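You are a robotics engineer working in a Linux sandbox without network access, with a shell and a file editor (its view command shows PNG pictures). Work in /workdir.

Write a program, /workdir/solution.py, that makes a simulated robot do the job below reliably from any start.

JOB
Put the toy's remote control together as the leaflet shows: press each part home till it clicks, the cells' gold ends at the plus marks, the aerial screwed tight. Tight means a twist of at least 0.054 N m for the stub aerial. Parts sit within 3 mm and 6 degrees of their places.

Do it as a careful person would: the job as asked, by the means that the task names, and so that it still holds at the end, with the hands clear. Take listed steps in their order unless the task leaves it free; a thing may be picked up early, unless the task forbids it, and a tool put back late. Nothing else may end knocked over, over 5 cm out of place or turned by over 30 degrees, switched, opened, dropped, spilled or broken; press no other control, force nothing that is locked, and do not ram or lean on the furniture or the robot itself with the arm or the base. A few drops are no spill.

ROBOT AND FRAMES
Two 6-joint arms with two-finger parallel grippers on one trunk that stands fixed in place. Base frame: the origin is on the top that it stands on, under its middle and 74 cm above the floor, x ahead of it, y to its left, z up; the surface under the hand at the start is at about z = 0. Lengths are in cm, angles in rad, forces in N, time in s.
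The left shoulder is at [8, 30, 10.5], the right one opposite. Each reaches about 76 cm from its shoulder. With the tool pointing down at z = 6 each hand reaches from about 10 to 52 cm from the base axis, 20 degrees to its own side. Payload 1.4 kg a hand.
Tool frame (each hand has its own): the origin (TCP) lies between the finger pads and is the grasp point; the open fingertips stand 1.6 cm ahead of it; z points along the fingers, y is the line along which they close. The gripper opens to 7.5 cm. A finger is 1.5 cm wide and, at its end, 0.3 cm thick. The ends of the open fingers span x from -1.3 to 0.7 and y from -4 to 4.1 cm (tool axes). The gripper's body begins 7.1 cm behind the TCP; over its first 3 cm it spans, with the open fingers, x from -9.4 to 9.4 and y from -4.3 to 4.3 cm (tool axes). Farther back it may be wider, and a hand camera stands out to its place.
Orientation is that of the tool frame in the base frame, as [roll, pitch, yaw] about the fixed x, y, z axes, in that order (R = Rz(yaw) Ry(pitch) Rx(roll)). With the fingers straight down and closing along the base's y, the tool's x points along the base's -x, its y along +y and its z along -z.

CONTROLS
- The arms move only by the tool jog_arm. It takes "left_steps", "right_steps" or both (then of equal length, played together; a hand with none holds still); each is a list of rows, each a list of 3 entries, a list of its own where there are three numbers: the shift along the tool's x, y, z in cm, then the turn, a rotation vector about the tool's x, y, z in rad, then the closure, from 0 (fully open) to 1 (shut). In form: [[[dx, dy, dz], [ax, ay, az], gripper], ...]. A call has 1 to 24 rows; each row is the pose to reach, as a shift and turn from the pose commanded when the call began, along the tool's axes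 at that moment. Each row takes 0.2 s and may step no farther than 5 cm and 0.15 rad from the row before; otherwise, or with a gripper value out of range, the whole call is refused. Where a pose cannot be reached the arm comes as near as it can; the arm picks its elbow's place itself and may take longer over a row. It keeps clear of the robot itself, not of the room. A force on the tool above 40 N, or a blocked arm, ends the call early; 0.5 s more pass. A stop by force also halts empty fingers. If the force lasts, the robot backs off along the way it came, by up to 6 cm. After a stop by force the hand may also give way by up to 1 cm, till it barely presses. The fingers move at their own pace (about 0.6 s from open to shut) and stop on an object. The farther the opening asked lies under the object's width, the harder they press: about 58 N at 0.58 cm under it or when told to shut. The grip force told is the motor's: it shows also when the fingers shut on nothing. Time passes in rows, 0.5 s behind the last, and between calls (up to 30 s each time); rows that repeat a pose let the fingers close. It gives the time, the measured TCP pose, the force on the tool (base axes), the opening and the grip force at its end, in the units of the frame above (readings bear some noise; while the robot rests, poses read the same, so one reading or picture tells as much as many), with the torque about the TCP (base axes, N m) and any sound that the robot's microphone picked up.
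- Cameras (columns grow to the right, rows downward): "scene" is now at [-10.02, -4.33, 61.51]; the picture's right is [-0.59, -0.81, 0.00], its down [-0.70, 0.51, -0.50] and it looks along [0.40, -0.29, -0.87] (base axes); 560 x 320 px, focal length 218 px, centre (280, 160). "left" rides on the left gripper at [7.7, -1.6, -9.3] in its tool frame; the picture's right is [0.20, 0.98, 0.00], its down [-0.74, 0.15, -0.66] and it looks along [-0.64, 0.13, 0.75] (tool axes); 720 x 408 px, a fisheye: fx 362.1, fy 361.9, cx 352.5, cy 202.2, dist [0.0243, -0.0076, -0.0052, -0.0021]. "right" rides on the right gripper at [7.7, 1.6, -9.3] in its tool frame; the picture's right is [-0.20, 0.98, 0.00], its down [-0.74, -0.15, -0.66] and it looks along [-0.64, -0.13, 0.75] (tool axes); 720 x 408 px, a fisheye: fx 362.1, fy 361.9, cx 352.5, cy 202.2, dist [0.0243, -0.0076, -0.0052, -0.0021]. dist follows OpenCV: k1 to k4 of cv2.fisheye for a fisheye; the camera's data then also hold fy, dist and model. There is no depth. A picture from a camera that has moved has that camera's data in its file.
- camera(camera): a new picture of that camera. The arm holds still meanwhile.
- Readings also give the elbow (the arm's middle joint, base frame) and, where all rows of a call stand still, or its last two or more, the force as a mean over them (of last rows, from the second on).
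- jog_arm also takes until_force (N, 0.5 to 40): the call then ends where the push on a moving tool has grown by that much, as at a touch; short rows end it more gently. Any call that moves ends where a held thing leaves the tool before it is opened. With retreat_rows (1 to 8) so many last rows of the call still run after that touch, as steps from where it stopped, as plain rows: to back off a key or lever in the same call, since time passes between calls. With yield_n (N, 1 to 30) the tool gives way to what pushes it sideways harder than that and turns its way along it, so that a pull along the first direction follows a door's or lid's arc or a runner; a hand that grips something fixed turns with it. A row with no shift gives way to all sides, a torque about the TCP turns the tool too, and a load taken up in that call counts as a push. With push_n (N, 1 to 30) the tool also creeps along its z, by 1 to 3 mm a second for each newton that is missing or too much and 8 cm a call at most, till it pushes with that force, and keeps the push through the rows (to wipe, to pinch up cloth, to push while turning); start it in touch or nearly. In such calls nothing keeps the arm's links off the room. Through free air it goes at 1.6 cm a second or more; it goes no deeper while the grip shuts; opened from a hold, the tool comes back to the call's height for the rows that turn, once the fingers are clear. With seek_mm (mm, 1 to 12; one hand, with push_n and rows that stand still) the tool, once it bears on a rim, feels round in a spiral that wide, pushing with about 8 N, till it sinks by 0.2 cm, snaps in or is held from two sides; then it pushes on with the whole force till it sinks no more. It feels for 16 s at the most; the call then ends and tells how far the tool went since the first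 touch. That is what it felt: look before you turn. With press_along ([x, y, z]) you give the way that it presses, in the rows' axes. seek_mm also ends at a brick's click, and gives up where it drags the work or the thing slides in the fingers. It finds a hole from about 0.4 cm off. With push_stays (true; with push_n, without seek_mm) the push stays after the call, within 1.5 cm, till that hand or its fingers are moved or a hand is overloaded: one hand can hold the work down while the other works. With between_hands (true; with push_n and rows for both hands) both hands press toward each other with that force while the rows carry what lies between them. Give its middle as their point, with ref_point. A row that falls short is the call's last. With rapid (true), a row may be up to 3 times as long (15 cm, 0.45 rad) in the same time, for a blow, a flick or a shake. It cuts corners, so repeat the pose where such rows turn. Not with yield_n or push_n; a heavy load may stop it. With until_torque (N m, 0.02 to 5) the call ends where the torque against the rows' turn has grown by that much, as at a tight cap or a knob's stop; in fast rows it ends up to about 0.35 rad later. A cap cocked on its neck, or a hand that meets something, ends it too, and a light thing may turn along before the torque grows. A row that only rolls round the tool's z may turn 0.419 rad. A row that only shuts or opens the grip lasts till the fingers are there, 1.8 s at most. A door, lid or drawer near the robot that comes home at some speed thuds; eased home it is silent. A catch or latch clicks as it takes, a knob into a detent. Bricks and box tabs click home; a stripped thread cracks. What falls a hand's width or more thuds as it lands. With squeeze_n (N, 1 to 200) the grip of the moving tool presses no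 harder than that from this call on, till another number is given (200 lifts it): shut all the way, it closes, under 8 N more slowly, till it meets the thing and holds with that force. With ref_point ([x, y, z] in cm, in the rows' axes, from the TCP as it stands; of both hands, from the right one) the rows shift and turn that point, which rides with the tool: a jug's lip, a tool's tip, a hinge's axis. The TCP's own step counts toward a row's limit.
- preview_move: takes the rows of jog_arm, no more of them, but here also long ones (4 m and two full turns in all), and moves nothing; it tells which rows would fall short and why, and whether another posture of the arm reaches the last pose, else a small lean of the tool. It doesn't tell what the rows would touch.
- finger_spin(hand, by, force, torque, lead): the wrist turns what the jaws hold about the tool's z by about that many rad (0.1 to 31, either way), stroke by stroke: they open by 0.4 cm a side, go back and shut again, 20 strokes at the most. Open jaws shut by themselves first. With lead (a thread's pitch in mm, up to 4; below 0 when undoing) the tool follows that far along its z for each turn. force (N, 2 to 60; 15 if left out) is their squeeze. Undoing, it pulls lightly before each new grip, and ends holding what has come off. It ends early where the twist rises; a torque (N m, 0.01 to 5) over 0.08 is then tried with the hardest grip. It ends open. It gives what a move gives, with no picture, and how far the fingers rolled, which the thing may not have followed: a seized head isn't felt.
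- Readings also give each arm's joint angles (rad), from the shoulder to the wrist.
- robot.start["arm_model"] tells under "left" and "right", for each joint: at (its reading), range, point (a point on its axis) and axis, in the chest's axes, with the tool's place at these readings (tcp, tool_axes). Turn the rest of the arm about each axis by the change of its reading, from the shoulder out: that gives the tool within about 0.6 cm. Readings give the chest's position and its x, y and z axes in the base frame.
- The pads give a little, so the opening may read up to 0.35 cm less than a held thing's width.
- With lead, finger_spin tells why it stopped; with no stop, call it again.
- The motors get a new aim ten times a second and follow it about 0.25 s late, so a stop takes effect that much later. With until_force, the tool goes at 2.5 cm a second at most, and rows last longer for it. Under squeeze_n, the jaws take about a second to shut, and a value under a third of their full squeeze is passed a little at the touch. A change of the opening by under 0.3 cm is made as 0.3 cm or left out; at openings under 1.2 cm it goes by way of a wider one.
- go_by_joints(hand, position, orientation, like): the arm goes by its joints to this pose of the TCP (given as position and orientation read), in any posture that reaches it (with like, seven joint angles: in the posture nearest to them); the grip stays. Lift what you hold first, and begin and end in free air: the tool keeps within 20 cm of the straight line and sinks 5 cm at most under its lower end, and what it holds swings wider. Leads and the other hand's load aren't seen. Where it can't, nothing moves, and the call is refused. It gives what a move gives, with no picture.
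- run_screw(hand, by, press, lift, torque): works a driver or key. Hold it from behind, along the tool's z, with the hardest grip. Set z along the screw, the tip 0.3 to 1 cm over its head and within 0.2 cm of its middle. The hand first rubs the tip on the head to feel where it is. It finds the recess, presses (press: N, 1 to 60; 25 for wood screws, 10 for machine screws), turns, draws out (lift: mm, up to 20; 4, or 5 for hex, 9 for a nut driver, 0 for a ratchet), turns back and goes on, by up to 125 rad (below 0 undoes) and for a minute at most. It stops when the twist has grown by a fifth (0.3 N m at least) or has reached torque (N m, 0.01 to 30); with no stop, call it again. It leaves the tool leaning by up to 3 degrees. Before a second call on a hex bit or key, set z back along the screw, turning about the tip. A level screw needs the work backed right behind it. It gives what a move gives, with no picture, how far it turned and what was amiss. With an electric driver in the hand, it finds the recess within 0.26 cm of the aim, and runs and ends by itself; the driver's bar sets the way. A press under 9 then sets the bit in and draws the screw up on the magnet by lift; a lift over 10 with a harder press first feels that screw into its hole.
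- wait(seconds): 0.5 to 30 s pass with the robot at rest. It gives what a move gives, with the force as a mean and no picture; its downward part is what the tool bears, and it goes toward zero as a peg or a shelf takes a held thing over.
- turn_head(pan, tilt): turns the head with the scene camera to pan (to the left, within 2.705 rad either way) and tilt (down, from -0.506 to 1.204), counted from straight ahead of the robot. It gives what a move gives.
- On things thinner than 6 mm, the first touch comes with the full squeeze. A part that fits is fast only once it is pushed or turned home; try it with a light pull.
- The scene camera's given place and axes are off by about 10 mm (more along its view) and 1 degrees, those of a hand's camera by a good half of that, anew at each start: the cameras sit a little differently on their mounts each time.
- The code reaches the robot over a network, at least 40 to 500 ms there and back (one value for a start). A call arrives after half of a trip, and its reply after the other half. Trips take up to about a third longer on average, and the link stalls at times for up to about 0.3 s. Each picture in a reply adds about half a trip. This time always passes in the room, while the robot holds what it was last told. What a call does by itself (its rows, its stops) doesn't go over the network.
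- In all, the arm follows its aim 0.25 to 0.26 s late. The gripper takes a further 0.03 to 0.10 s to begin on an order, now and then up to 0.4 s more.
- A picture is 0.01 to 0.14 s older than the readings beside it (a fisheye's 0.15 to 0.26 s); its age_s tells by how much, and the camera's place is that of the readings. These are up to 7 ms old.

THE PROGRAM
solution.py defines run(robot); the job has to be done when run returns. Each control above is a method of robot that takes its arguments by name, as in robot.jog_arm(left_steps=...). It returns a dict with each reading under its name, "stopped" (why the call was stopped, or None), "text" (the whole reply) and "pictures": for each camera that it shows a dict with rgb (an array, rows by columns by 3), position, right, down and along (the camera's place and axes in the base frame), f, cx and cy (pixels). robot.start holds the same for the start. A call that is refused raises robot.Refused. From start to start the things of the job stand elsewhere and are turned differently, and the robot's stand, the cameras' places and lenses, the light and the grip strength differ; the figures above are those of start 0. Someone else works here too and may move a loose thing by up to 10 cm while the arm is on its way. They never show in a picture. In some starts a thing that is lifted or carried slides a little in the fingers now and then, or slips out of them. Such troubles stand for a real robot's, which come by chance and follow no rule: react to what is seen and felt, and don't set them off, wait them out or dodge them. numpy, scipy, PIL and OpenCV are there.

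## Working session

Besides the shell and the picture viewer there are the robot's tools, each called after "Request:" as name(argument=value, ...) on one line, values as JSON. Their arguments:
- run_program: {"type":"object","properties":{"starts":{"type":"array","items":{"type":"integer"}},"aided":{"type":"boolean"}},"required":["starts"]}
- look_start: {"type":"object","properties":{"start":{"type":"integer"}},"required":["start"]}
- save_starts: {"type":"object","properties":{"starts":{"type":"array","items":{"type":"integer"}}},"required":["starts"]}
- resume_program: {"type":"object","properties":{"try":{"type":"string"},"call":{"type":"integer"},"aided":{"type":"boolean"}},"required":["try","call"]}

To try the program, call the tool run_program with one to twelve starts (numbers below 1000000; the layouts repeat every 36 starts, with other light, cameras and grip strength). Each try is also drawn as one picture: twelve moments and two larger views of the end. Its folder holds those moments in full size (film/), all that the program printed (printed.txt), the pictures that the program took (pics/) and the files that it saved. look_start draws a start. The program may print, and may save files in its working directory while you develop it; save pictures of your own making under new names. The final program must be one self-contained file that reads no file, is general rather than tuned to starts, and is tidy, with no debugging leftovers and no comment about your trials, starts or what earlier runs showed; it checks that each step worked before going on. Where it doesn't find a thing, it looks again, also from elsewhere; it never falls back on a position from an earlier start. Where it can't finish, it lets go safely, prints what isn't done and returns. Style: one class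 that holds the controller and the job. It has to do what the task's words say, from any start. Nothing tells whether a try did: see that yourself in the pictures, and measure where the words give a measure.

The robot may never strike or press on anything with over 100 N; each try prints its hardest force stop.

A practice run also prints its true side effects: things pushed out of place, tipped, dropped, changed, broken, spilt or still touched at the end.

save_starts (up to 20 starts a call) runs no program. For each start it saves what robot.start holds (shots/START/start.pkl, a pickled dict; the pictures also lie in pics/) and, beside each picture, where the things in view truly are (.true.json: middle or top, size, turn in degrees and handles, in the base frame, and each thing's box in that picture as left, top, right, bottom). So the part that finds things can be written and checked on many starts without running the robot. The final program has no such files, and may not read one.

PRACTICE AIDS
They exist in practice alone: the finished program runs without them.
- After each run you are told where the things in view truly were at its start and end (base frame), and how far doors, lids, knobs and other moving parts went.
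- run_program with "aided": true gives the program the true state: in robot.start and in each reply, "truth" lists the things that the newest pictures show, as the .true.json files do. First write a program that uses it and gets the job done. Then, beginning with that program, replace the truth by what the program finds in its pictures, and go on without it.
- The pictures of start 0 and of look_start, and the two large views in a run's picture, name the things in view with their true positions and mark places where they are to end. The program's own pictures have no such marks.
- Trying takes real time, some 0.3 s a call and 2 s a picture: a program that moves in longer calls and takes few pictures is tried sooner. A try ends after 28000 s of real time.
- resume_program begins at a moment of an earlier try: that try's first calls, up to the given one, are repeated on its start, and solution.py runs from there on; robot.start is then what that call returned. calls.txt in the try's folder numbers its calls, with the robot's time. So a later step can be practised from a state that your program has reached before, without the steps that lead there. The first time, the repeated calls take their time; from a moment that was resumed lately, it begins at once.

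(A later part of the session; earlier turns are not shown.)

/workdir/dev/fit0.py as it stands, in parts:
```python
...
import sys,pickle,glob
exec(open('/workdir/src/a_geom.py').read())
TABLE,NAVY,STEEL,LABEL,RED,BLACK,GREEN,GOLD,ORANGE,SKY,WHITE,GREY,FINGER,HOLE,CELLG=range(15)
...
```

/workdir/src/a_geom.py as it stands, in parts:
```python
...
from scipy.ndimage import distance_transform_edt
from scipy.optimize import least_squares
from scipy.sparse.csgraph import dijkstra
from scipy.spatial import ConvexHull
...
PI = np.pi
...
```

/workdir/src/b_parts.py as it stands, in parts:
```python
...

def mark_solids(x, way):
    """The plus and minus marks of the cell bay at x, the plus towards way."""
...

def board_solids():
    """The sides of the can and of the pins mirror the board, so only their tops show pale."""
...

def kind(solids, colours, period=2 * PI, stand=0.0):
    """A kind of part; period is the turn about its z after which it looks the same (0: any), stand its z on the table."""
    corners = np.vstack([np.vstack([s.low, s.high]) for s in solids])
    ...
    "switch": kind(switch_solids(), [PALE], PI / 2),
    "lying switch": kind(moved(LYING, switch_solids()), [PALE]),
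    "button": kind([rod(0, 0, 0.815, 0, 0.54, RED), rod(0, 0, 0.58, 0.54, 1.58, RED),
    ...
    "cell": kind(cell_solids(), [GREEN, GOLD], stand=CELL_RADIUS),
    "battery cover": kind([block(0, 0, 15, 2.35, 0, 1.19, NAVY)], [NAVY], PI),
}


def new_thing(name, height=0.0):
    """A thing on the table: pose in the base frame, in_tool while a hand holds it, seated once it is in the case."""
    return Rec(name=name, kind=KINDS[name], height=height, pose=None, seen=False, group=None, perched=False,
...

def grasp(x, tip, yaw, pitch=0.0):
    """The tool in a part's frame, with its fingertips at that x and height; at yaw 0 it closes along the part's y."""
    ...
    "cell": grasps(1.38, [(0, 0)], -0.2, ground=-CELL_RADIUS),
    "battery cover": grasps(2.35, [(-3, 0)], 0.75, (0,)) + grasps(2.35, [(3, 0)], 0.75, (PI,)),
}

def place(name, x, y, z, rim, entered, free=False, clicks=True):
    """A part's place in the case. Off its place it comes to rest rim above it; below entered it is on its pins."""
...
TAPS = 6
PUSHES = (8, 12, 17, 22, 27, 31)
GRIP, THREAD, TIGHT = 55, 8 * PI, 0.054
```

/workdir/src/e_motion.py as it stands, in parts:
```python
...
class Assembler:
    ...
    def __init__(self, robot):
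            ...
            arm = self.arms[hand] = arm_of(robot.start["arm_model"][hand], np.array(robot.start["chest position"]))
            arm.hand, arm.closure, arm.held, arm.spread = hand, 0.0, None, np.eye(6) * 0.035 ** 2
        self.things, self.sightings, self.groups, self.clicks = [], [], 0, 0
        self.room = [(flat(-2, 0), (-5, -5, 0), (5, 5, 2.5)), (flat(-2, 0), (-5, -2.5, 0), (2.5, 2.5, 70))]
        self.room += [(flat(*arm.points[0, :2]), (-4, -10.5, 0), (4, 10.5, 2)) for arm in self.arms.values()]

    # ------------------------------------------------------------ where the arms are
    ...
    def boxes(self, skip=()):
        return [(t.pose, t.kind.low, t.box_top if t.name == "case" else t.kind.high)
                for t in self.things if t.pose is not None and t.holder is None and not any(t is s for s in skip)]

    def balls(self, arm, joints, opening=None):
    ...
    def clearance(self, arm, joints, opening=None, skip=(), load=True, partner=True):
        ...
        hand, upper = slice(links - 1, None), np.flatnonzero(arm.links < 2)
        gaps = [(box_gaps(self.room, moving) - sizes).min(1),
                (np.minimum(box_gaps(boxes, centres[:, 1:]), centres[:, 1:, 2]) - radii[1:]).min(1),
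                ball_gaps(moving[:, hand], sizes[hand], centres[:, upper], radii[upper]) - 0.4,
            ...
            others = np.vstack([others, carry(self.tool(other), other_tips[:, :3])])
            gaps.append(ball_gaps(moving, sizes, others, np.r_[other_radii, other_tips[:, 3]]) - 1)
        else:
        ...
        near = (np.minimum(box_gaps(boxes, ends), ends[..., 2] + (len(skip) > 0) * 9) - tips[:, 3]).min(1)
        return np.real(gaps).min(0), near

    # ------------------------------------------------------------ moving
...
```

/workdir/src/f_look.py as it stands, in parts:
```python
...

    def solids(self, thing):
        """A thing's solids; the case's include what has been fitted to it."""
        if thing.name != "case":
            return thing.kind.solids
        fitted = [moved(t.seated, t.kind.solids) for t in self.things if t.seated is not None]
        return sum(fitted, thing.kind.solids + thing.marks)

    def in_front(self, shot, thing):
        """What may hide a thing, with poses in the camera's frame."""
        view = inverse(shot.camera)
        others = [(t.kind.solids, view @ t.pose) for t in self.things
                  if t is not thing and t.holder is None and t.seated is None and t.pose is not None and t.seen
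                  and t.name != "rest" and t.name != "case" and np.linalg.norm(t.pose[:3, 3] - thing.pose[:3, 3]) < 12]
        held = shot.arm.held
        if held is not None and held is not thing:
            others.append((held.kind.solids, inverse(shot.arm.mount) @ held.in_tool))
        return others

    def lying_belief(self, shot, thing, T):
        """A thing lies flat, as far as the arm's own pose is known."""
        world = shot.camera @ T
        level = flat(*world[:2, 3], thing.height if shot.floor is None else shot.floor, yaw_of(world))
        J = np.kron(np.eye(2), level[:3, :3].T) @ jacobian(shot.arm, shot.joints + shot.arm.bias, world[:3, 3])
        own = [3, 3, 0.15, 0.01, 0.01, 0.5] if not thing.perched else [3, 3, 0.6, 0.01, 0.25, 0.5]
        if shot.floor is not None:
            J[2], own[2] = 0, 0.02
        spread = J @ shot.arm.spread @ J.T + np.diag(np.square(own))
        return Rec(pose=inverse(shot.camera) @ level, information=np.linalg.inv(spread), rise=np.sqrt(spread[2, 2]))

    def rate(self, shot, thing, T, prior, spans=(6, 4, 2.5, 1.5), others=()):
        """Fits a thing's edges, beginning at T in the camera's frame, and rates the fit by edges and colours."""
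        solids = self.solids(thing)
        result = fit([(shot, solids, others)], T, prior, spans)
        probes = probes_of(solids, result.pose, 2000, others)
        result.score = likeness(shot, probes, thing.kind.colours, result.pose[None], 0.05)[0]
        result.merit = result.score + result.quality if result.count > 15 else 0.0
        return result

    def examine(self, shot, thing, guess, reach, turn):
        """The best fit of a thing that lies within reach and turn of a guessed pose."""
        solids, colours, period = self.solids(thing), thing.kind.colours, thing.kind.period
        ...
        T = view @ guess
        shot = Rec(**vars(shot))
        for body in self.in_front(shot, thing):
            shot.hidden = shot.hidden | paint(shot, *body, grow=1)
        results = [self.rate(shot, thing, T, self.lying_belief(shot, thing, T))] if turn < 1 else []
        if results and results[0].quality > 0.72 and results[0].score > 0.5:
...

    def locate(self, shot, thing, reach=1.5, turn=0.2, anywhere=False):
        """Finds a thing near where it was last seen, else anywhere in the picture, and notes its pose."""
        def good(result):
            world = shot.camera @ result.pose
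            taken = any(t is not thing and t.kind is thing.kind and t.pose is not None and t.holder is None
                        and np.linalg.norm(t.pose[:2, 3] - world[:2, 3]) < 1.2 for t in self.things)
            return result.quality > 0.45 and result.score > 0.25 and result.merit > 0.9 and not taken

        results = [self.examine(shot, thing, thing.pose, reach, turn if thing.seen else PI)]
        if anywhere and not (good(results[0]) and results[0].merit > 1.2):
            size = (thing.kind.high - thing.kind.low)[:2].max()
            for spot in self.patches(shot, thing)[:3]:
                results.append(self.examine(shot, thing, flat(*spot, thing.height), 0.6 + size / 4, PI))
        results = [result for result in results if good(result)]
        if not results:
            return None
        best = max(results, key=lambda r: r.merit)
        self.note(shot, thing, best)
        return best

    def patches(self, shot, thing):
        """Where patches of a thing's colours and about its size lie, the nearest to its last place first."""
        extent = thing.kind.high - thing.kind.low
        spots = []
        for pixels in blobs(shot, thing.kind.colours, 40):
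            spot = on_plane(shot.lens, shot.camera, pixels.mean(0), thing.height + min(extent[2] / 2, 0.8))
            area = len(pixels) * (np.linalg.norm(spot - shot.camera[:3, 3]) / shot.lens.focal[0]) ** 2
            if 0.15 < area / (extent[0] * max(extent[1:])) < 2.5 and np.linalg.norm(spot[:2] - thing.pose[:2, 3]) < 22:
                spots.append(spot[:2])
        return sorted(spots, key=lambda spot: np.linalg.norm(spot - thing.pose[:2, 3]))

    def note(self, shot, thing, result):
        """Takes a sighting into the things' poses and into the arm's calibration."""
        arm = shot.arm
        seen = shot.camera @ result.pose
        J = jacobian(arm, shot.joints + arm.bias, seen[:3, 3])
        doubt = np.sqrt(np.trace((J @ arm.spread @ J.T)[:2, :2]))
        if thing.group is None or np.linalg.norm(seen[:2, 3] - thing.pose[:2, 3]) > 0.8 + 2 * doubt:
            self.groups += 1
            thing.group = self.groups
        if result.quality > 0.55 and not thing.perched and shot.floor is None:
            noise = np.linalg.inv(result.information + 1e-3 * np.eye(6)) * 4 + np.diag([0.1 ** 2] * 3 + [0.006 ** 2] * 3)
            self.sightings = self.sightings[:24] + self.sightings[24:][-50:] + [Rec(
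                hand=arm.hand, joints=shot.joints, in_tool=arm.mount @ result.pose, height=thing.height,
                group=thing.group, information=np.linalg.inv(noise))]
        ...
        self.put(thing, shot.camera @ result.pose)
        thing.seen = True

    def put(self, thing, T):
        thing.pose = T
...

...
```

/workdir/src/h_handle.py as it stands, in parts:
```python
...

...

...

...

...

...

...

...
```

View /workdir/pics/m.png

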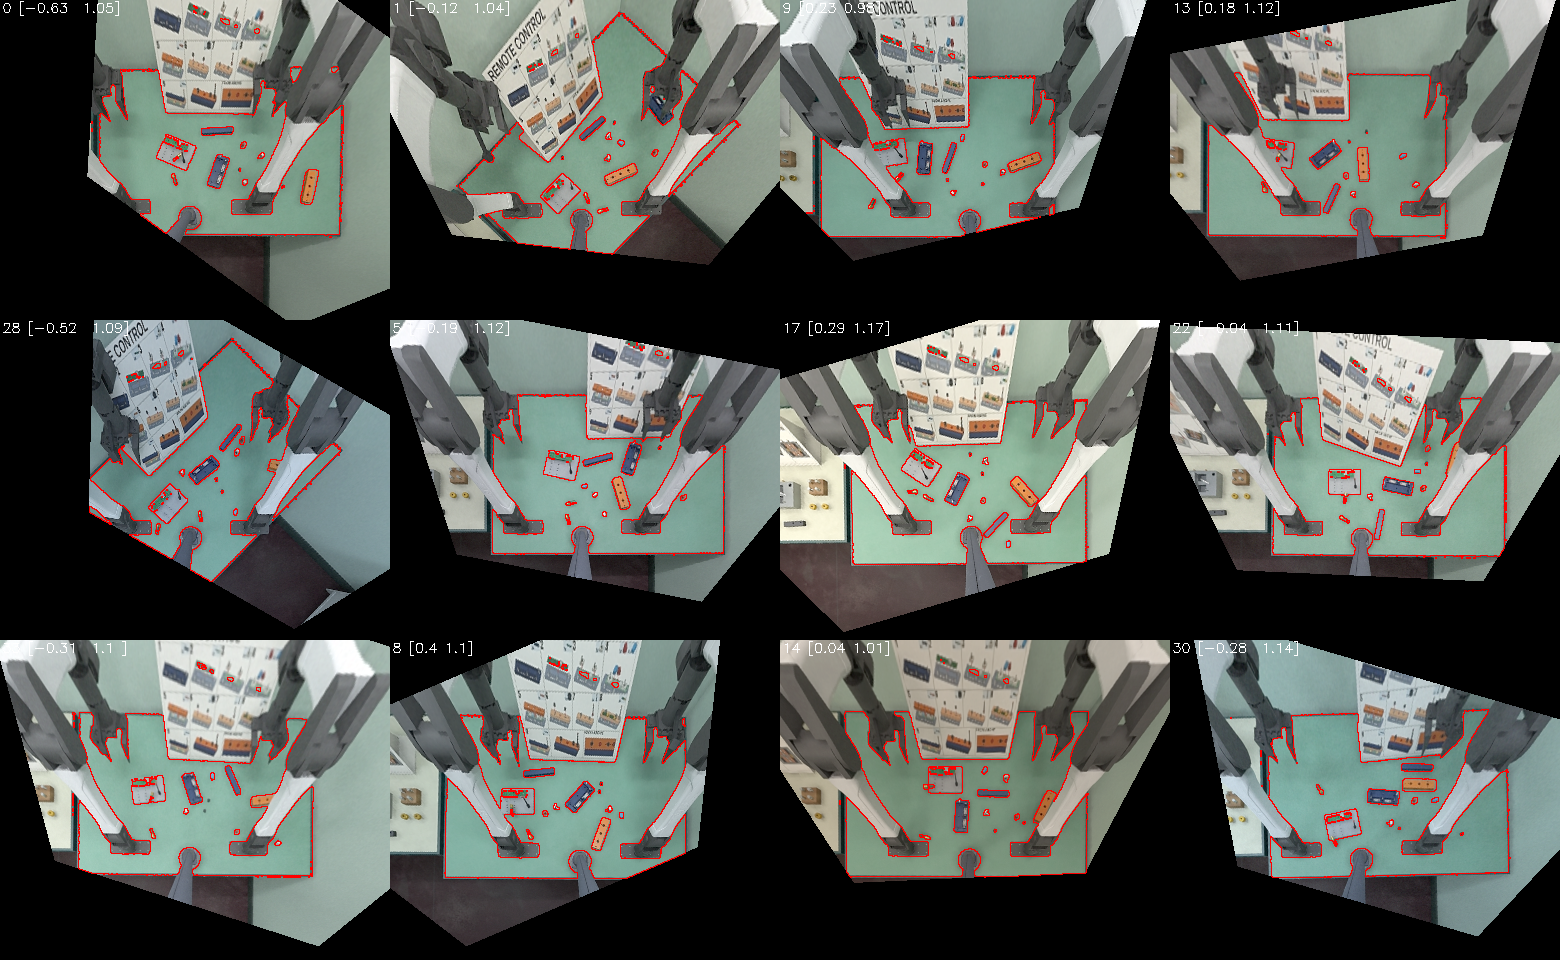

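```bash
cd /workdir && python - <<'E'
def sub(p,pairs):
    s=open(p).read()
    for a,b in pairs:
        assert s.count(a)==1,(p,a,s.count(a)); s=s.replace(a,b)
    open(p,'w').write(s)
def cut(p,a,b,new):
    s=open(p).read(); i=s.index(a); j=s.index(b,i) if b else len(s); open(p,'w').write(s[:i]+new+s[j:])
sub('src/a_geom.py',[('from scipy.optimize import least_squares\n','')])
cut('src/b_parts.py','def mark_solids','def board_solids','')
cut('src/b_parts.py','def new_thing','def grasp(','''def new_thing(name):
    """A thing with its pose in the base frame, in_tool while a hand holds it and seated once it is put in the case.

    It is fast when it is known to sit home. Sightings of one group show it lying at one and the same spot.
    """
    return Rec(name=name, kind=KINDS[name], pose=None, seen=False, group=None, holder=None, in_tool=None, anchor=None,
               place=None, seated=None, fast=False)


''')
sub('src/b_parts.py',[('''def kind(solids, colours, period=2 * PI, stand=0.0):
    """A kind of part; period is the turn about its z after which it looks the same (0: any), stand its z on the table."""''',
'''def kind(solids, colours, period=2 * PI, stand=0.0):
    """A kind of part; period is the turn about its z after which it looks the same (0: any), stand its z on the table."""'''),
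('"battery cover": grasps(2.35, [(-3, 0)], 0.75, (0,)) + grasps(2.35, [(3, 0)], 0.75, (PI,)),','"battery cover": grasps(2.35, [(-3, 0)], 0.8, (0,)) + grasps(2.35, [(3, 0)], 0.8, (PI,)),'),
('''    "battery cover": kind([block(0, 0, 15, 2.35, 0, 1.19, NAVY)], [NAVY], PI),
}
''','''    "battery cover": kind([block(0, 0, 15, 2.35, 0, 1.19, NAVY)], [NAVY], PI),
}
KINDS["case"].high[2] = 1.75
LARGE = ["case", "rest", "face cover", "battery cover"]
SMALL = ["board", "aerial", "module", "button"] + 2 * ["cell", "lying switch", "knob"]
''')])
cut('src/b_parts.py','def place(name',None,'''PUSHES = (8, 12, 17, 22, 27, 31)
GRIP, THREAD, TIGHT = 55, 8 * PI, 0.054


def place(name, x, y, z, rim, entered, spot=None, pushes=PUSHES, free=False, tilt=0.0):
    """A part's place in the case.

    Beside its pins it comes to rest rim above it; below entered it is on them. It takes the pushes while it is held,
    and shut fingertips press it at spot. Unless it is free, the fingers close across the case, leaning by tilt.
    """
    return Rec(name=name, pose=flat(x, y, z), rim=rim, entered=entered, pushes=pushes, free=free, tilt=tilt,
               spot=None if spot is None else np.add((x, y, z), spot))


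PLACES = [place("board", 0, BOARD_ROW, 1.2, 0.57, 0.35, (1.9, 0, 1.4)),
          *[place("switch", x, BOARD_ROW, 1.36, 0.54, 0.33, (0, 0, 2.9)) for x in (4.1, -4.1)],
          place("button", 0, BOARD_ROW, 1.36, 0.5, 0.25, pushes=(8,)),
          place("module", -1.9, BOARD_ROW, 1.36, 0.54, 0.33, (0, 0, 1.2)),
          place("face cover", 0, 1.18, 1.2, 2.2, 0.35, (-1.7, 0, 1.8)),
          *[place("knob", x, BOARD_ROW, 3.26, 0.8, 0.45, (0, 0, 1.5), free=True) for x in (4.1, -4.1)],
          place("aerial", STUD, BOARD_ROW, 3.0, 0.4, 0.2, pushes=(8,), free=True),
          *[place("cell", x, CELL_ROW, 1.36, 1.0, 0.78, (0, 0, 1.25), pushes=(), tilt=0.15) for x in (2.81, -2.81)],
          place("battery cover", 0, -1.92, 1.2, 0.85, None, (0, 0, 1.7), pushes=())]
''')
open('src/c_vision.py','a').write('''

# ---------------------------------------------------------------- the room

GROUND = np.dstack(np.meshgrid(np.arange(-40, 125), np.arange(-115, 100), [0], indexing="ij")).astype(float)


def box_solid(T, low, high):
    return moved(T, [block(*np.add(low, high)[:2] / 2, *np.subtract(high, low)[:2], low[2], high[2], DARK)])[0]


def ground_view(shot):
    """For each cell of the ground: 1 where the picture shows bare table, -1 where something else, 0 where nothing."""
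    points = carry(inverse(shot.camera), GROUND)
    rows, columns, shown = look_up(shot, project(shot.lens, points))
    return (2 * shot.odds[TABLE, rows, columns] - 1) * (shown & (points[..., 2] > 1))


def table_frame(bare):
    """The middle of the table top, with x pointing away from the robot, and its half sizes."""
    mask = cv2.morphologyEx((bare > 0.2).astype(np.uint8), cv2.MORPH_OPEN, np.ones((4, 4), np.uint8))
    _, labels, stats, _ = cv2.connectedComponentsWithStats(mask)
    areas = stats[:, cv2.CC_STAT_AREA]
    cells = GROUND[(mask > 0) & (areas[labels] > 60)][:, :2]
    middle, size, angle = cv2.minAreaRect(cells.astype(np.float32))
    yaw = wrap(np.radians(angle) + PI / 2 * (size[0] > size[1]), PI)
    return flat(*middle, 0, yaw), np.sort(size) / 2 + 0.5


def leaflet_frame(bare, ahead):
    """The middle of the leaflet's foot, with x pointing to its back: a straight edge 42 cm long with bare table around it."""
    offsets = np.dstack(np.meshgrid(np.arange(-28, 29), np.arange(-28, 29), [0], indexing="ij"))
    found = []
    for yaw in ahead + np.arange(-0.8, 0.8, 0.03):
        x, y, _ = np.moveaxis(offsets @ rotation(yaw * EZ), -1, 0)
        pattern = 2.0 * ((x > -4) & (x < 4) & (abs(y) < 25)) * ((x < 0) | (abs(y) > 21)) - 1.0 * ((x > 0) & (x < 9) & (abs(y) < 21))
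        scores = cv2.filter2D(bare, -1, pattern, borderType=cv2.BORDER_CONSTANT)
        found.append((scores.max(), flat(*GROUND.reshape(-1, 3)[scores.argmax()], yaw)))
    return max(found, key=lambda entry: entry[0])[1]
''')
sub('src/e_motion.py',[
('''            arm.hand, arm.closure, arm.held, arm.spread = hand, 0.0, None, np.eye(6) * 0.035 ** 2
        self.things, self.sightings, self.groups, self.clicks = [], [], 0, 0
        self.room = [(flat(-2, 0), (-5, -5, 0), (5, 5, 2.5)), (flat(-2, 0), (-5, -2.5, 0), (2.5, 2.5, 70))]
        self.room += [(flat(*arm.points[0, :2]), (-4, -10.5, 0), (4, 10.5, 2)) for arm in self.arms.values()]
''','''            arm.hand, arm.closure, arm.held = hand, 0.0, None
            arm.spread, arm.caution = np.eye(6) * 0.035 ** 2, 3.0
        self.things = [new_thing(name) for name in LARGE + SMALL]
        self.case, self.rest = self.things[:2]
        self.sightings, self.groups, self.clicks, self.plus = [], 0, 0, np.zeros(2)
        self.stand = [(flat(-2, 0), (-5, -5, 0), (5, 5, 2.5)), (flat(-2, 0), (-5, -2.5, 0), (2.5, 2.5, 70))]
        self.stand += [(flat(*arm.points[0, :2]), (-4, -10.5, 0), (4, 10.5, 2)) for arm in self.arms.values()]
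        self.room = []
'''),
('''        return [(t.pose, t.kind.low, t.box_top if t.name == "case" else t.kind.high)
                for t in self.things if t.pose is not None and t.holder is None and not any(t is s for s in skip)]
''','''        """Boxes around the things that lie about; till the aerial is found, it may stand anywhere."""
        boxes = [(t.pose, t.kind.low, t.kind.high) for t in self.things
                 if t.pose is not None and t.holder is None and not any(t is s for s in skip)]
        unknown = any(t.name == "aerial" and t.pose is None for t in self.things)
        return boxes + [(flat(0, 0), (-99, -99, -9), (99, 99, 7))] * unknown
'''),
('''        gaps = [(box_gaps(self.room, moving) - sizes).min(1),
''','''        gaps = [(box_gaps(self.room, moving) - sizes).min(1) - arm.caution,
                (box_gaps(self.stand, moving) - sizes).min(1),
'''),
('''np.r_[other_radii, other_tips[:, 3]]) - 1)''','''np.r_[other_radii, other_tips[:, 3]]) - 1 - other.caution)'''),
('''        return np.real(gaps).min(0), near
''','''        return np.real(gaps).min(0), near - arm.caution
'''),
])
sub('src/g_plan.py',[
('self.boxes([thing]) + self.room]','self.boxes([thing]) + self.room + self.stand]'),
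('''        skip = [thing] + [t for t in self.things if t.name == "rest"]
''','''        skip = [thing, self.rest] if self.support(thing, thing.pose[:2, 3]).raised else [thing]
'''),
])
p='src/f_look.py'
cut(p,'    def solids(self, thing)','    def rate(','''    def solids(self, thing):
        """A thing's solids; the case's include what sits fast in it."""
        if thing is not self.case:
            return thing.kind.solids
        return sum([moved(t.seated, t.kind.solids) for t in self.things if t.fast], thing.kind.solids)

    def masked(self, shot, thing):
        """The shot without what may hide a thing: its neighbours, parts loose in the case and the part in the fingers."""
        view = inverse(shot.camera)
        hidden = shot.hidden.copy()
        for t in self.things:
            if t is thing or t.pose is None or t.fast or t is self.rest or t is self.case:
                continue
            if t is shot.arm.held:
                hidden |= paint(shot, t.kind.solids, inverse(shot.arm.mount) @ t.in_tool, 1)
            elif t.holder is None and t.seen and t.kind is not thing.kind:
                hidden |= paint(shot, t.kind.solids, view @ t.pose, 1 if t.seated is None else 9)
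        return Rec(**dict(vars(shot), hidden=hidden))

    def support(self, thing, spot):
        """The height at which a thing lies at a spot; on the rest it is raised, and a cell may be perched there."""
        gap = np.inf
        if self.rest.pose is not None and thing.name not in LARGE:
            gap = box_gaps([(self.rest.pose, (-8, -6.2, -9), (8, 6.2, 9))], np.array([(*spot, 0)]))[0]
        raised = gap < (1.5 if thing.name == "cell" else 0)
        height = thing.kind.stand + raised * (1.5 if thing.name == "board" else REST_TOP)
        return Rec(height=height, raised=raised, perched=raised and thing.name == "cell")

    def lying_belief(self, shot, thing, T):
        """A thing lies flat, as far as the arm's own pose is known."""
        world = shot.camera @ T
        support = self.support(thing, world[:2, 3])
        level = flat(*world[:2, 3], support.height if shot.floor is None else shot.floor, yaw_of(world))
        J = np.kron(np.eye(2), level[:3, :3].T) @ jacobian(shot.arm, shot.joints + shot.arm.bias, world[:3, 3])
        own = [3, 3, 0.15, 0.01, 0.01, 0.5] if not support.perched else [3, 3, 0.3, 0.01, 0.15, 0.5]
        if shot.floor is not None:
            J[2], own[2] = 0, 0.02
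        spread = J @ shot.arm.spread @ J.T + np.diag(np.square(own))
        return Rec(pose=inverse(shot.camera) @ level, information=np.linalg.inv(spread), rise=np.sqrt(spread[2, 2]))

''')
sub(p,[('''        shot = Rec(**vars(shot))
        for body in self.in_front(shot, thing):
            shot.hidden = shot.hidden | paint(shot, *body, grow=1)
''','')])
cut(p,'    def locate(','    def note(','''    def locate(self, shot, thing, reach=1.5, turn=0.2, anywhere=False):
        """Finds a thing near where it was last seen, else anywhere in the picture, and notes its pose."""
        def good(result):
            world = shot.camera @ result.pose
            taken = any(t is not thing and t.name == thing.name and t.pose is not None and t.holder is None
                        and np.linalg.norm(t.pose[:2, 3] - world[:2, 3]) < 1.5 for t in self.things)
            return result.quality > 0.45 and result.score > 0.25 and result.merit > 0.9 and not taken

        view = self.masked(shot, thing)
        results = [] if thing.pose is None else [self.examine(view, thing, thing.pose, reach, turn if thing.seen else PI)]
        results = [result for result in results if good(result)]
        if anywhere and not any(result.merit > 1.2 for result in results):
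            reach = 0.6 + (thing.kind.high - thing.kind.low).max() / 4
            others = [self.examine(view, thing, guess, reach, PI) for guess in self.patches(view, thing)[:3]]
            least = max([result.merit + 0.15 for result in results], default=1.05)
            results += [result for result in others if good(result) and result.merit > least]
        if not results:
            return None
        best = max(results, key=lambda r: r.merit)
        self.note(shot, thing, best)
        return best

    def blocked(self, shot):
        """The pixels that show the room, the robot or the case instead of the table."""
        view = inverse(shot.camera)
        mask = paint(shot, [box_solid(*box) for box in self.room[:2] + self.stand], view, 0)
        for arm in self.arms.values():
            centres, radii = self.balls(arm, self.joints(arm))
            own = arm is getattr(shot, "arm", None)
            for centre, radius in list(zip(carry(view, centres), radii))[:len(arm.radii) - 3 if own else None]:
                if centre[2] > radius:
                    size = radius * shot.lens.focal[0] / (centre[2] if shot.lens.dist is None else np.linalg.norm(centre))
                    mask |= np.linalg.norm(pixel_grid(shot.lens) - project(shot.lens, centre), axis=2) < 0.85 * size
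        return mask

    def patches(self, shot, thing):
        """Poses at the patches of a thing's colours and about its size, the likeliest first."""
        extent = thing.kind.high - thing.kind.low
        hidden = shot.hidden | self.blocked(shot)
        if thing is not self.case and self.case.pose is not None and self.case.holder is None:
            hidden |= paint(shot, self.solids(self.case), inverse(shot.camera) @ self.case.pose, 3)
        found = []
        for pixels in blobs(Rec(odds=shot.odds, hidden=hidden), thing.kind.colours, 40):
            middle = thing.kind.stand + thing.kind.low[2] + 0.45 * extent[2]
            spot = on_plane(shot.lens, shot.camera, pixels.mean(0), middle)
            spot = on_plane(shot.lens, shot.camera, pixels.mean(0), middle + self.support(thing, spot[:2]).height - thing.kind.stand)
            distance = np.linalg.norm(spot - shot.camera[:3, 3])
            share = len(pixels) * (distance / shot.lens.focal[0]) ** 2 / (extent[0] * extent[1])
            away = 0 if thing.pose is None else np.linalg.norm(spot[:2] - thing.pose[:2, 3])
            if 0.25 < share < 3.5 and distance < 55 and away < 22 and box_gaps(self.room, spot[None] * (1, 1, 0) - 2 * EZ)[0] > 0:
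                found.append((abs(np.log(share)) + away / 8, flat(*spot[:2], self.support(thing, spot[:2]).height)))
        return [guess for _, guess in sorted(found, key=lambda entry: entry[0])]

''')
sub(p,[('''        if result.quality > 0.55 and not thing.perched and shot.floor is None:''','''        support = self.support(thing, seen[:2, 3])
        if result.quality > 0.55 and not support.perched and shot.floor is None:'''),
('height=thing.height,','height=support.height,'),
('''        thing.seen = True

''','''        thing.seen = True
        if thing is self.case:
            self.read_marks(shot, result.pose)

    def read_marks(self, shot, T):
        """Adds up, for each cell's bay, how much redder its end towards the aerial is than the other."""
        spots = np.array([[(x + way, CELL_ROW, 0.27) for way in (1, -1)] for x in (2.81, -2.81)])
        rows, columns, shown = look_up(shot, project(shot.lens, carry(T, spots[:, :, None] + lattice(np.eye(3), (0.2, 0.2, 0), (1, 1, 0)))))
        self.plus += (shot.odds[RED, rows, columns] * shown).mean(2) @ (1, -1)

'''),
('if thing.name == "case":','if thing is self.case:')])
cut('src/h_handle.py','    def insert(self','    def let_go','''    def approach(self, arm, place, seat):
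        """Brings the part in the fingers to just above its place."""
        for _ in range(3):
            self.travel(arm, shifted(self.case.pose @ seat @ inverse(arm.held.in_tool), max(4.5, place.rim + 3) * EZ))
            if np.linalg.norm(self.compare(arm, seat, True)[:2]) < 2:
                break
        self.steer(arm, shifted(seat, (place.rim + 1.4) * EZ), 0.5, 3, self.move)
        self.steer(arm, shifted(seat, (place.rim + 0.35) * EZ), 0.12, 3, self.stroke)

    def tap(self, arm, goal):
        self.stroke(arm, goal)
        self.touch(arm, 3.5)

    def insert(self, arm, place, seat):
        """Taps the part on its place till it sinks onto its pins and presses it; tells whether it has clicked."""
        part = arm.held
        spots = lattice(np.eye(3), (0.4, 0.4, 0), (16, 16, 0))
        odds = (1 + (spots ** 2).sum(1) / 0.15 ** 2) ** -2.5
        level = place.rim - 0.2
        for _ in range(14):
            aim = spots[(np.exp(-((spots[:, None] - spots) ** 2).sum(2) / 0.1 ** 2) @ odds).argmax()]
            self.tap(arm, self.case.pose @ seat @ pose(aim + level * EZ) @ inverse(part.in_tool))
            miss = self.compare(arm, seat)
            level = miss[2]
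            if level < place.entered or np.linalg.norm(miss[:2] - aim[:2]) < 0.1:
                if self.press(arm, place.pushes[:1]):
                    return True
                if self.height(arm, seat) < place.entered:
                    return self.press(arm, place.pushes[1:])
                level = self.compare(arm, seat)[2]
            odds *= 1 - 0.75 * np.exp(-(((spots[:, :2] - miss[:2]) ** 2).sum(1) / 0.11 ** 2) ** 2)
            if part.kind.high[0] < 2:
                excess = np.clip(0.7 * (level - place.rim), -0.2, 0.3)
                self.learn_depth(arm, excess)
                level -= excess
        raise RuntimeError(f"the {part.name} does not go onto its pins")

''')
sub('src/h_handle.py',[
('''        self.bear(arm, load, 0)
        return self.clicks > clicks''','''        if forces:
            self.bear(arm, load, 0)
        return self.clicks > clicks'''),
('''        for height in (2.2, 0.2 if hold.feels else 0.0):
            self.sight(arm, thing)
''','''        planned = thing.pose
        for height in (2.2, 0.2 if hold.feels else 0.0):
            self.sight(arm, thing)
            if np.linalg.norm(offset(planned, thing.pose) * (1, 1, 0, 0, 0, 6)) > 2.5:
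                raise RuntimeError(f"the {thing.name} has been moved")
'''),
('''        tool = goal @ inverse(arm.held.in_tool)
        self.travel''','''        part = arm.held
        tool = goal @ inverse(part.in_tool)
        self.travel'''),
('''        self.let_go(arm, 1.2)
        self.rise(arm, 4.5)''','''        self.let_go(arm, 1.2)
        self.rise(arm, part.kind.lift)'''),
('''        free, left = [], THREAD - 0.7
        while left > 0.05:
            first, last = self.sweep(arm)
            turn, before = min(max(first - last, 0.4), left), yaw_of(self.case.pose)
''','''        free, left = [], THREAD - 0.7
        while left > 0.05:
            span = yaw_of(inverse(self.on_stud(self.sweep(arm)[1])) @ self.tool(arm))
            turn, before = min(max(-span, 0.4), left), yaw_of(self.case.pose)
'''),
])
E
cat > src/i_find.py <<'E'

    # ------------------------------------------------------------ finding things

    def map_room(self):
        """Finds the leaflet and the table's edges with the head's camera; beyond three of these the arms may not go."""
        shots = [self.robot.start["pictures"]["scene"]]
        for pan in (0.9, 0, -0.9):
            self.call("turn_head", pan=pan, tilt=1.0)
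            shots.append(self.call("camera", camera="scene")["pictures"]["scene"])
        shots = [develop(picture, table_colour(picture), camera_of(picture)) for picture in shots]
        for shot in shots:
            shot.hidden = self.blocked(shot)
        views = np.array([ground_view(shot) for shot in shots])
        bare = views.sum(0) / np.maximum((views != 0).sum(0), 1)
        table, (depth, width) = table_frame(bare)
        inside = (abs(carry(inverse(table), GROUND)[..., :2]) < (depth, width)).all(-1)
        leaflet = leaflet_frame(bare * inside, yaw_of(table))
        self.room = [(leaflet, (0, -21, -9), (19, 21, 6)), (leaflet, (2.5, -21, -9), (16, 21, 27)),
                     (table, (depth, -200, -9), (200, 200, 99)), (table, (-200, -200, -9), (200, -width, 99)),
                     (table, (-200, width + 5, -9), (200, 200, 28)), (table, (-200, width, -9), (200, 200, -1)),
                     (table, (-200, -200, -9), (-depth, 200, -1))]

    def nearest_arms(self, point):
        return sorted(self.arms.values(), key=lambda arm: np.linalg.norm(arm.points[0, :2] - point[:2]))

    def scan(self, shot, wanted):
        """Takes from a picture the large things that are known already, and the wanted ones that it shows."""
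        view = inverse(shot.camera)
        for thing in self.things:
            if thing.pose is None or thing.holder or thing.seated is not None:
                continue
            middle = carry(view, thing.pose[:3, 3])
            twin = any(t.name == thing.name for t in wanted)
            if (thing.name in LARGE or twin) and np.linalg.norm(middle) < 50 and look_up(shot, project(shot.lens, middle))[2]:
                self.locate(shot, thing, 3.0)
        for thing in wanted:
            if thing.pose is None:
                self.locate(shot, thing, anywhere=True)

    def search_table(self, wanted):
        """Looks over the table with the hands' cameras, bit by bit, till the wanted things are found."""
        reach = np.min([np.linalg.norm(GROUND - arm.points[0] * (1, 1, 0), axis=2) for arm in self.arms.values()], 0)
        worth = ((box_gaps(self.room + self.stand, GROUND - 1.5 * EZ) > 0) & (reach > 7) & (reach < 56)) * np.exp(
            -(np.linalg.norm(GROUND - (25, -5, 0), axis=2) / 45) ** 2)
        for distance, heading in ((33, 0.0), (27, 0.9), (27, -0.9)):
            unseen = worth.copy()
            for _ in range(16):
                if all(thing.pose is not None for thing in wanted):
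                    return
                density = cv2.GaussianBlur(unseen, (0, 0), 6) * (unseen > 0)
                if density.max() < 0.04:
                    break
                point = GROUND.reshape(-1, 3)[density.argmax()]
                unseen[np.linalg.norm(GROUND - point, axis=2) < 5] = 0
                arm = self.nearest_arms(point)[0]
                if self.aim(arm, point, distance=distance, heading=heading):
                    shot = self.snap(arm)
                    self.scan(shot, wanted)
                    shot.hidden |= self.blocked(shot)
                    clear = (ground_view(shot) != 0) & (np.linalg.norm(GROUND - shot.camera[:3, 3], axis=2) < distance + 11)
                    unseen[cv2.erode(clear.astype(np.uint8), np.ones((5, 5), np.uint8)) > 0] = 0
        missing = [thing.name for thing in wanted if thing.pose is None]
        if missing:
            raise RuntimeError("not found: " + ", ".join(missing))

    def find(self, thing):
        """Looks at a thing from close by; if it isn't there, looks from elsewhere and then over the whole table."""
        for _ in range(2):
            if thing.pose is None:
                self.search_table([thing])
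            near, far = self.nearest_arms(thing.pose[:2, 3])
            for arm, view in ((near, {}), (near, dict(distance=28, heading=1.0)), (far, dict(distance=26)),
                              (near, dict(distance=28, heading=-1.0))):
                if self.look_at(arm, thing, **view):
                    return
            thing.pose = thing.group = None
        raise RuntimeError(f"the {thing.name} is lost")

    def tune(self, arm):
        """Looks at a large thing from several postures, which tells how far the joints' readings are off."""
        sightings = 0
        for thing in sorted(self.things[:len(LARGE)], key=lambda t: abs(np.linalg.norm(t.pose[:2, 3] - arm.points[0, :2]) - 28)
                            + 8 * (t is self.rest)):
            for heading, lean, distance in ((0, (0, 0.1), 27), (1.3, (0.3, 0.3), 27), (-1.3, (-0.3, -0.1), 27),
                                            (0, (0, 0.5), 30), (0.4, (0, -0.1), 25)):
                sightings += self.look_at(arm, thing, distance=distance, heading=heading, lean=lean) is not None
            if sightings >= 4:
                arm.caution = 0.0
                return
        raise RuntimeError(f"the {arm.hand} hand's camera shows too little")

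    def survey(self):
        for arm in self.arms.values():
            self.calibrate_camera(arm, self.robot.start["pictures"][arm.hand])
        self.map_room()
        for arm in self.arms.values():
            self.rise(arm, 5)
        self.search_table(self.things[:len(LARGE)])
        for arm in self.arms.values():
            self.tune(arm)
        self.search_table(self.things)
E
cat > src/j_job.py <<'E'

    # ------------------------------------------------------------ the job

    def station_costs(self, poses):
        """How awkward the work would be with the case at each of the poses."""
        spots = [(x, y, 2.0, yaw) for x, y in ((4.1, BOARD_ROW), (-4.1, BOARD_ROW), (2.8, CELL_ROW), (-2.8, CELL_ROW))
                 for yaw in (0, PI)]
        spots += [(9.3, CELL_ROW, 0.5, 0), (-9.3, CELL_ROW, 0.5, PI), (0, -4.9, 0.5, -PI / 2)]
        spots += [(STUD, BOARD_ROW, 3.4, yaw) for yaw in np.arange(-1.8, 1.9, 0.45)]
        tools = (poses[:, None] @ np.array([flat(x, y) @ grasp(0, z, yaw) for x, y, z, yaw in spots])).reshape(-1, 4, 4)
        costs = np.array([self.awkwardness(arm, tools, 2.5, self.remote()).reshape(len(poses), -1) for arm in self.arms.values()])
        parts = np.minimum(costs[..., 0:8:2], costs[..., 1:8:2])
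        turning = (costs[..., 11:] < 1.3).sum(2).max(0)
        return (np.minimum(parts.min(0), 6).sum(1) + 0.3 * np.minimum(parts.max(0), 3).sum(1)
                + np.minimum(costs[..., 8:11].min(0), 2).sum(1) / 2 + 0.6 * np.maximum(6 - turning, 0) ** 1.5)

    def settle_case(self, patience):
        """Moves the case to where both hands can work on it, unless it lies about as well where it is."""
        self.find(self.case)
        spots = []
        for poses in self.free_spots(self.case):
            if len(spots) < 9 and all(np.linalg.norm(poses[0][:2, 3] - other[0][:2, 3]) > 3.5 for other in spots):
                spots.append(poses)
        poses = np.vstack([self.case.pose[None]] + spots)
        costs = self.station_costs(poses)
        self.trace("station", (costs[0], costs.min(), poses[costs.argmin()][:2, 3], yaw_of(poses[costs.argmin()])))
        if costs[0] > costs.min() + patience:
            better = costs < costs.min() + patience / 2
            plan = self.fetch(self.case, poses[better], self.remote(), extra=2 * costs[better])
            self.set_down(plan.arm, poses[better][plan.goal])
            self.find(self.case)

    def demands(self, place):
        """The seats in which a part may be put on a place, what lies in the fingers' way there, and how tool poses suit."""
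        period = KINDS[place.name].period or PI / 6
        seats = [place.pose @ flat(0, 0, 0, yaw) for yaw in np.arange(0, 2 * PI - 0.01, period)]
        if place.name == "cell":
            plus = self.plus[int(place.pose[0, 3] < 0)]
            if abs(plus) < 0.3:
                raise RuntimeError("the plus mark can't be made out")
            seats = [place.pose @ flat(0, 0, 0, PI * (plus < 0))]
        sweeps = {hand: self.sweep(arm) for hand, arm in self.arms.items() if place.name == "aerial"}

        def suits(arm, tools):
            yaws = np.arctan2(*-(inverse(self.case.pose) @ tools)[:, 1::-1, 0].T)
            if sweeps:
                first, last = sweeps[arm.hand]
                return abs(yaws - first) + 3 * (2.4 - first + last)
            return np.where(place.free | (abs(np.sin(yaws)) < 0.3), 0.0, np.inf)

        tilt = pose(place.pose[:3, 3], place.tilt * EX) @ pose(-place.pose[:3, 3])
        return Rec(seats=seats, tilt=tilt, goals=self.case.pose @ tilt @ seats, suits=suits,
                   skip=[t for t in self.remote() if t.name != "aerial"])

    def stand_up(self, part, demands):
        """Tips a lying switch over its lower edge till it falls onto its base."""
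        upright = new_thing("switch")
        onward = self.place_costs(upright, demands.goals, demands.skip, demands.suits).min(0)
        spots = []
        for poses in self.free_spots(part, part.pose[:2, 3]) [:1] + self.free_spots(part):
            if len(spots) < 5 and all(np.linalg.norm(poses[0][:2, 3] - other[0][:2, 3]) > 5 for other in spots):
                spots.append(poses)
        poses = np.vstack(spots)
        further = (self.place_costs(upright, poses, [part]) + onward + [hold.cost for hold in GRASPS["switch"]]).min((1, 2))
        tipped = [pose((0, -1, 0), lean * EX) @ pose((0, 1, 0)) @ inverse(LYING) for lean in (0.37, 0.55)]
        goals = (poses[:, None] @ tipped).reshape(-1, 4, 4)
        plan = self.fetch(part, goals, extra=np.repeat(np.minimum(further, 5), 2))
        self.set_down(plan.arm, goals[plan.goal])
        part.name, part.kind, part.pose = upright.name, upright.kind, poses[plan.goal // 2]
        self.find(part)

    def bring(self, part, place):
        """Takes a part to its place and puts it on its pins."""
        self.find(part)
        demands = self.demands(place)
        if part.name == "lying switch":
            self.stand_up(part, demands)
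        plan = self.fetch(part, demands.goals, demands.skip, demands.suits)
        arm, seat = plan.arm, demands.seats[plan.goal]
        part.in_tool = part.anchor = part.in_tool @ inverse(demands.tilt @ seat) @ seat
        self.approach(arm, place, seat)
        if place.entered is None:
            self.steer(arm, shifted(seat, place.rim * EZ), 0.07, 5, self.tap)
        else:
            part.fast = self.insert(arm, place, seat)
        if part.name == "aerial":
            arm.held = part.holder = None
            part.seated, part.fast = shifted(seat, -0.2 * EZ), True
            self.put(self.case, self.case.pose)
            return
        self.let_go(arm, 0.45 if place.pose[1, 3] < 0 else 0.7)
        part.seated = seat if part.fast or place.spot is None else shifted(seat, 0.4 * EZ)
        self.rise(arm, 4.5)
        self.sight(arm, self.case)

    def square_cover(self, part):
        """Pushes the battery cover, which lies beside its pins, flush with the case."""
        arm = self.nearest_arms(self.case.pose[:2, 3])[0]
        if not self.aim(arm, carry(self.case.pose, (0, CELL_ROW, 2)), distance=18):
            return
        shot = self.snap(arm)
        self.locate(shot, self.case)
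        found = self.check_seat(shot, part, flat(0, -1.92, 1.78), (0.3, 0.15, 0.03, 0.01, 0.003, 0.02))
        along, across = found.miss[0], -found.miss[1] + 7 * abs(found.miss[5])
        if across > 0.05 or abs(along) < 0.08:
            self.shove(flat(0, -3.1, 0, -PI / 2))
        if abs(along) > 0.04:
            self.shove(flat(7.5 * np.sign(along), -1.92, 0, PI * (along < 0)))

    def check_seat(self, shot, part, seat, sigmas):
        """Fits a part near a pose in the case's frame, and tells how far it is from there."""
        view = inverse(shot.camera) @ self.case.pose
        found = self.rate(shot, part, view @ seat, belief(view @ seat, sigmas), (10, 6, 4, 2.5, 1.5), [(self.solids(self.case), view)])
        found.miss = offset(view @ seat, found.pose)
        self.trace("seat", (part.name, round(found.quality, 2), round(found.score, 2), found.miss))
        return found

    def fasten(self, part, place):
        """Makes a part that lies on its place sit home."""
        seat = pose(place.pose[:3, 3], part.seated[:3, :3])
        if place.spot is None:
            arm = min(self.arms.values(), key=lambda a: np.linalg.norm(self.tool(a)[:3, 3] - part.pose[:3, 3]))
            found = self.check_seat(self.snap(arm), part, seat, (0.1, 0.1, 0.05, 0.02, 0.02, 0.02))
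            part.fast = found.merit > 0.9 and np.linalg.norm(found.miss[:2]) < 0.25
        else:
            skip = [t for t in self.remote() if t is part or t.name not in ("aerial", "knob", "switch")]
            part.fast = self.push_home(place.spot, skip)
        if part.fast:
            part.seated = seat
            return
        if part.name == "battery cover":
            self.square_cover(part)
        raise RuntimeError(f"the {part.name} does not sit home")

    def tighten(self, part):
        arm = min(self.arms.values(), key=lambda a: np.linalg.norm(self.tool(a)[:3, 3] - part.pose[:3, 3]))
        twist = self.screw(arm)
        part.seated[2, 3] = 2.63
        self.set_opening(arm, 2.0)
        self.rise(arm, 9)
        if twist < 1.2 * TIGHT:
            raise RuntimeError("the aerial is not tight")

    def fit_part(self, place):
        part = next((t for t in self.things if t.place is place), None)
        if part is None:
            spare = [t for t in self.things if t.place is None and t.name.endswith(place.name)]
            part = min(spare, key=lambda t: np.inf if t.pose is None else np.linalg.norm(t.pose[:2, 3] - self.case.pose[:2, 3]))
            part.place = place
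        if part.seated is None:
            self.bring(part, place)
        if part.name == "aerial":
            self.tighten(part)
        elif not part.fast:
            self.fasten(part, place)

    def free_hands(self):
        """Puts down what a hand still holds, and lifts the hands."""
        for arm in self.arms.values():
            part = arm.held
            if part is not None and self.opening(arm) < 0.6:
                self.let_go(arm, 2.5)
                part.pose, part.seen = flat(*part.pose[:2, 3], part.kind.stand, yaw_of(part.pose)), False
            elif part is not None:
                self.rise(arm, 3)
                self.put_aside(arm)
            elif 0.6 < self.opening(arm) and arm.closure == 1:
                self.set_opening(arm, self.opening(arm) + 0.7)
            if self.tool(arm)[2, 3] < 9:
                self.rise(arm, 10 - self.tool(arm)[2, 3])

    def put_aside(self, arm):
        part = arm.held
        for poses in self.free_spots(part, self.tool(arm)[:2, 3])[::3]:
            costs = self.awkwardness(arm, poses @ inverse(part.in_tool), self.opening(arm) + 1.2, [part])
            if costs.min() < 2:
                return self.set_down(arm, poses[costs.argmin()])
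        raise RuntimeError(f"there is no room for the {part.name}")

    def attempt(self, step, *arguments):
        """Does a step; where it goes wrong, frees the hands, looks for the case again and begins anew."""
        for left in range(7, -1, -1):
            try:
                return step(*arguments)
            except (RuntimeError, ValueError, cv2.error) as trouble:
                self.trace("TROUBLE", trouble)
                self.free_hands()
                if not left:
                    raise
                if self.case.seen:
                    self.find(self.case)

    def work(self):
        done = 0
        try:
            self.attempt(self.survey)
            self.attempt(self.settle_case, 1.5)
            for place in PLACES:
                self.attempt(self.fit_part, place)
                done += 1
            self.free_hands()
        except (RuntimeError, ValueError, cv2.error) as trouble:
            print(f"Stopped because {trouble}. Not done: " + ", ".join(place.name for place in PLACES[done:]))


def run(robot):
    Assembler(robot).work()
E
rm src/i_job.py
python - <<'E'
def sub(p,pairs):
    s=open(p).read()
    for a,b in pairs:
        assert s.count(a)==1,(p,a,s.count(a)); s=s.replace(a,b)
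    open(p,'w').write(s)
sub('/workdir/src/h_handle.py',[('''    def look_at(self, arm, thing, **view):
        tool = self.vantage(arm, carry(thing.pose, (0, 0, 0.5)), **view)
        if tool is None:
            return None
        self.travel(arm, tool)
        return self.locate(self.snap(arm), thing, 3.0, 0.3, anywhere=True)
''','''    def aim(self, arm, point, **view):
        """Points a hand's camera at a spot, with the fingers out of the way; tells whether that could be done."""
        if arm.closure > 0.8 and arm.held is None:
            self.set_opening(arm, 3)
        tool = self.vantage(arm, point, **view)
        try:
            return tool is not None and not self.travel(arm, tool)
        except RuntimeError:
            return False

    def look_at(self, arm, thing, **view):
        if self.aim(arm, carry(thing.pose, (0, 0, 0.5)), **view):
            return self.locate(self.snap(arm), thing, 3.0, 0.3, anywhere=True)
        return None
''')])
E
cat > /tmp/t.py <<'E'
exec(open('/workdir/dev/replay.py').read())
ims=[]
for s in range(36):
    st=pickle.load(open(f'shots/{s}/start.pkl','rb')); a=Assembler(Rec(start=st)); a.call=lambda *x,**k:dict(pictures=st['pictures'])
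    t0=time.time(); a.map_room(); L=[t for t in layout(s) if 'control leaflet' in t['name']][0]
    Tt=flat(*L['centre'][:2],0,np.radians(L['yaw'])+PI/2)@pose((-9.65,0,0)); o=offset(Tt,a.room[0][0]); T,lo,hi=a.room[2]
    print(s,'leaf err',o[:2].round(1),np.degrees(o[5]).round(1),'table',fmt(T)[:2],fmt(T)[5],2*round(lo[0],1),2*round(-a.room[3][2][1],1),round(time.time()-t0,1), 'mingap', round(min(box_gaps(a.room,np.array([t['centre'][:2]+[-2]]))[0] for t in layout(s) if t['name'] in TN),1))
E
python /tmp/t.py
```

```text
0 leaf err [1.5 1.7] -2.1 table [33.07, -14.51] -5.44 78.6 124.6 1.4 mingap 10.4
1 leaf err [-0.1 -0.5] 1.9 table [34.66, -7.29] 46.91 81.2 120.6 1.4 mingap 3.7
2 leaf err [-0.9  0.3] 1.9 table [28.0, 3.0] 0.0 81.0 117.0 1.4 mingap 5.9
3 leaf err [-2.4 -1.1] -0.8 table [31.15, -4.45] 1.36 80.4 119.2 1.4 mingap 3.1
4 leaf err [0.3 2.8] -1.8 table [29.63, -12.05] -11.5 77.6 131.2 1.4 mingap 10.5
5 leaf err [-0.3 -0.3] -1.4 table [34.0, -13.0] 0.0 79.0 115.0 1.3 mingap 5.2
6 leaf err [-0.6  1. ] 1.3 table [33.24, -11.55] 0.71 81.6 118.2 1.4 mingap 4.0
7 leaf err [-0.2  3.6] -2.1 table [34.0, 1.0] 0.0 81.0 117.0 1.5 mingap 12.1
8 leaf err [-0.6  0.4] -0.1 table [32.5, 8.5] 0.0 80.0 120.0 1.5 mingap 6.4
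9 leaf err [-1.2  0.6] -1.4 table [33.0, 17.5] 0.0 79.0 116.0 1.5 mingap 4.3
10 leaf err [-2.6 -0.1] -0.7 table [31.54, 6.45] 0.77 79.2 116.4 1.5 mingap 1.7
11 leaf err [-1.9  1.6] -1.9 table [32.0, -1.5] 0.0 79.0 118.0 1.4 mingap 4.5
12 leaf err [ 2.8 -1.6] -1.4 table [31.5, -9.5] 0.0 84.0 122.0 1.4 mingap 9.6
13 leaf err [-0.1 -1.1] 0.6 table [34.0, 18.0] 0.0 81.0 119.0 1.4 mingap 10.0
14 leaf err [0.9 2.7] -2.9 table [34.5, 3.0] 0.0 82.0 121.0 1.4 mingap 6.4
15 leaf err [-0.9  0.3] -0.1 table [28.36, -8.14] 0.73 81.2 118.2 1.5 mingap 3.2
16 leaf err [-0.3  1.1] -2.4 table [33.5, -1.5] 0.0 80.0 118.0 1.5 mingap 3.8
17 leaf err [ 0.7 -0. ] -0.4 table [30.0, 2.0] 0.0 81.0 117.0 1.6 mingap 6.2
18 leaf err [-0.8  1.2] 0.3 table [29.76, -11.45] -10.62 74.8 123.4 1.5 mingap 2.3
19 leaf err [-0.7  2.1] -0.1 table [34.5, 5.5] 0.0 82.0 118.0 1.6 mingap 8.5
20 leaf err [0.6 0. ] 0.1 table [35.5, -10.0] 0.0 82.0 119.0 1.7 mingap 7.5
21 leaf err [ 0.8 -0. ] -2.4 table [35.0, -3.5] 0.0 81.0 118.0 1.5 mingap 10.2
22 leaf err [-0.7  0. ] -1.1 table [33.0, -13.0] 0.0 79.0 115.0 1.5 mingap 9.3
23 leaf err [0.  3.8] -3.9 table [34.5, -11.0] 0.0 80.0 119.0 1.5 mingap 9.1
24 leaf err [ 3.5 -0.6] 0.0 table [37.5, -27.0] 0.0 82.0 113.0 1.5 mingap 14.7
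25 leaf err [2.7 0. ] 0.3 table [36.18, 3.13] -1.0 84.8 124.2 1.5 mingap 8.5
26 leaf err [ 0.5 -1.1] -1.8 table [34.43, -25.27] -1.4 80.8 120.4 1.5 mingap 8.6
27 leaf err [-0.5  3.4] -2.9 table [29.0, -7.0] 0.0 83.0 121.0 1.6 mingap 13.5
28 leaf err [ 0.2 -0.3] -2.1 table [37.75, -10.25] 45.0 79.4 102.8 1.5 mingap 9.5
29 leaf err [ 0.7 -1.9] 1.9 table [34.5, 5.5] 0.0 82.0 118.0 1.5 mingap 8.4
30 leaf err [0.7 0.8] 1.3 table [34.33, -12.97] 1.27 82.0 119.0 1.5 mingap 6.7
31 leaf err [-0.3  1.1] -3.9 table [33.5, -22.5] 0.0 80.0 120.0 1.5 mingap 6.6
32 leaf err [0.5 0.9] 1.0 table [34.0, -10.5] 0.0 81.0 116.0 1.5 mingap 8.3
33 leaf err [-0.4  0.8] -1.8 table [33.92, -1.86] -0.95 80.6 116.4 1.5 mingap 7.6
34 leaf err [0.7 0.9] 2.9 table [30.0, 9.0] 0.0 81.0 119.0 1.5 mingap 7.7
35 leaf err [ 0.3 -0.1] -0.8 table [32.62, 8.93] 14.3 69.4 127.8 1.5 mingap 8.1
```

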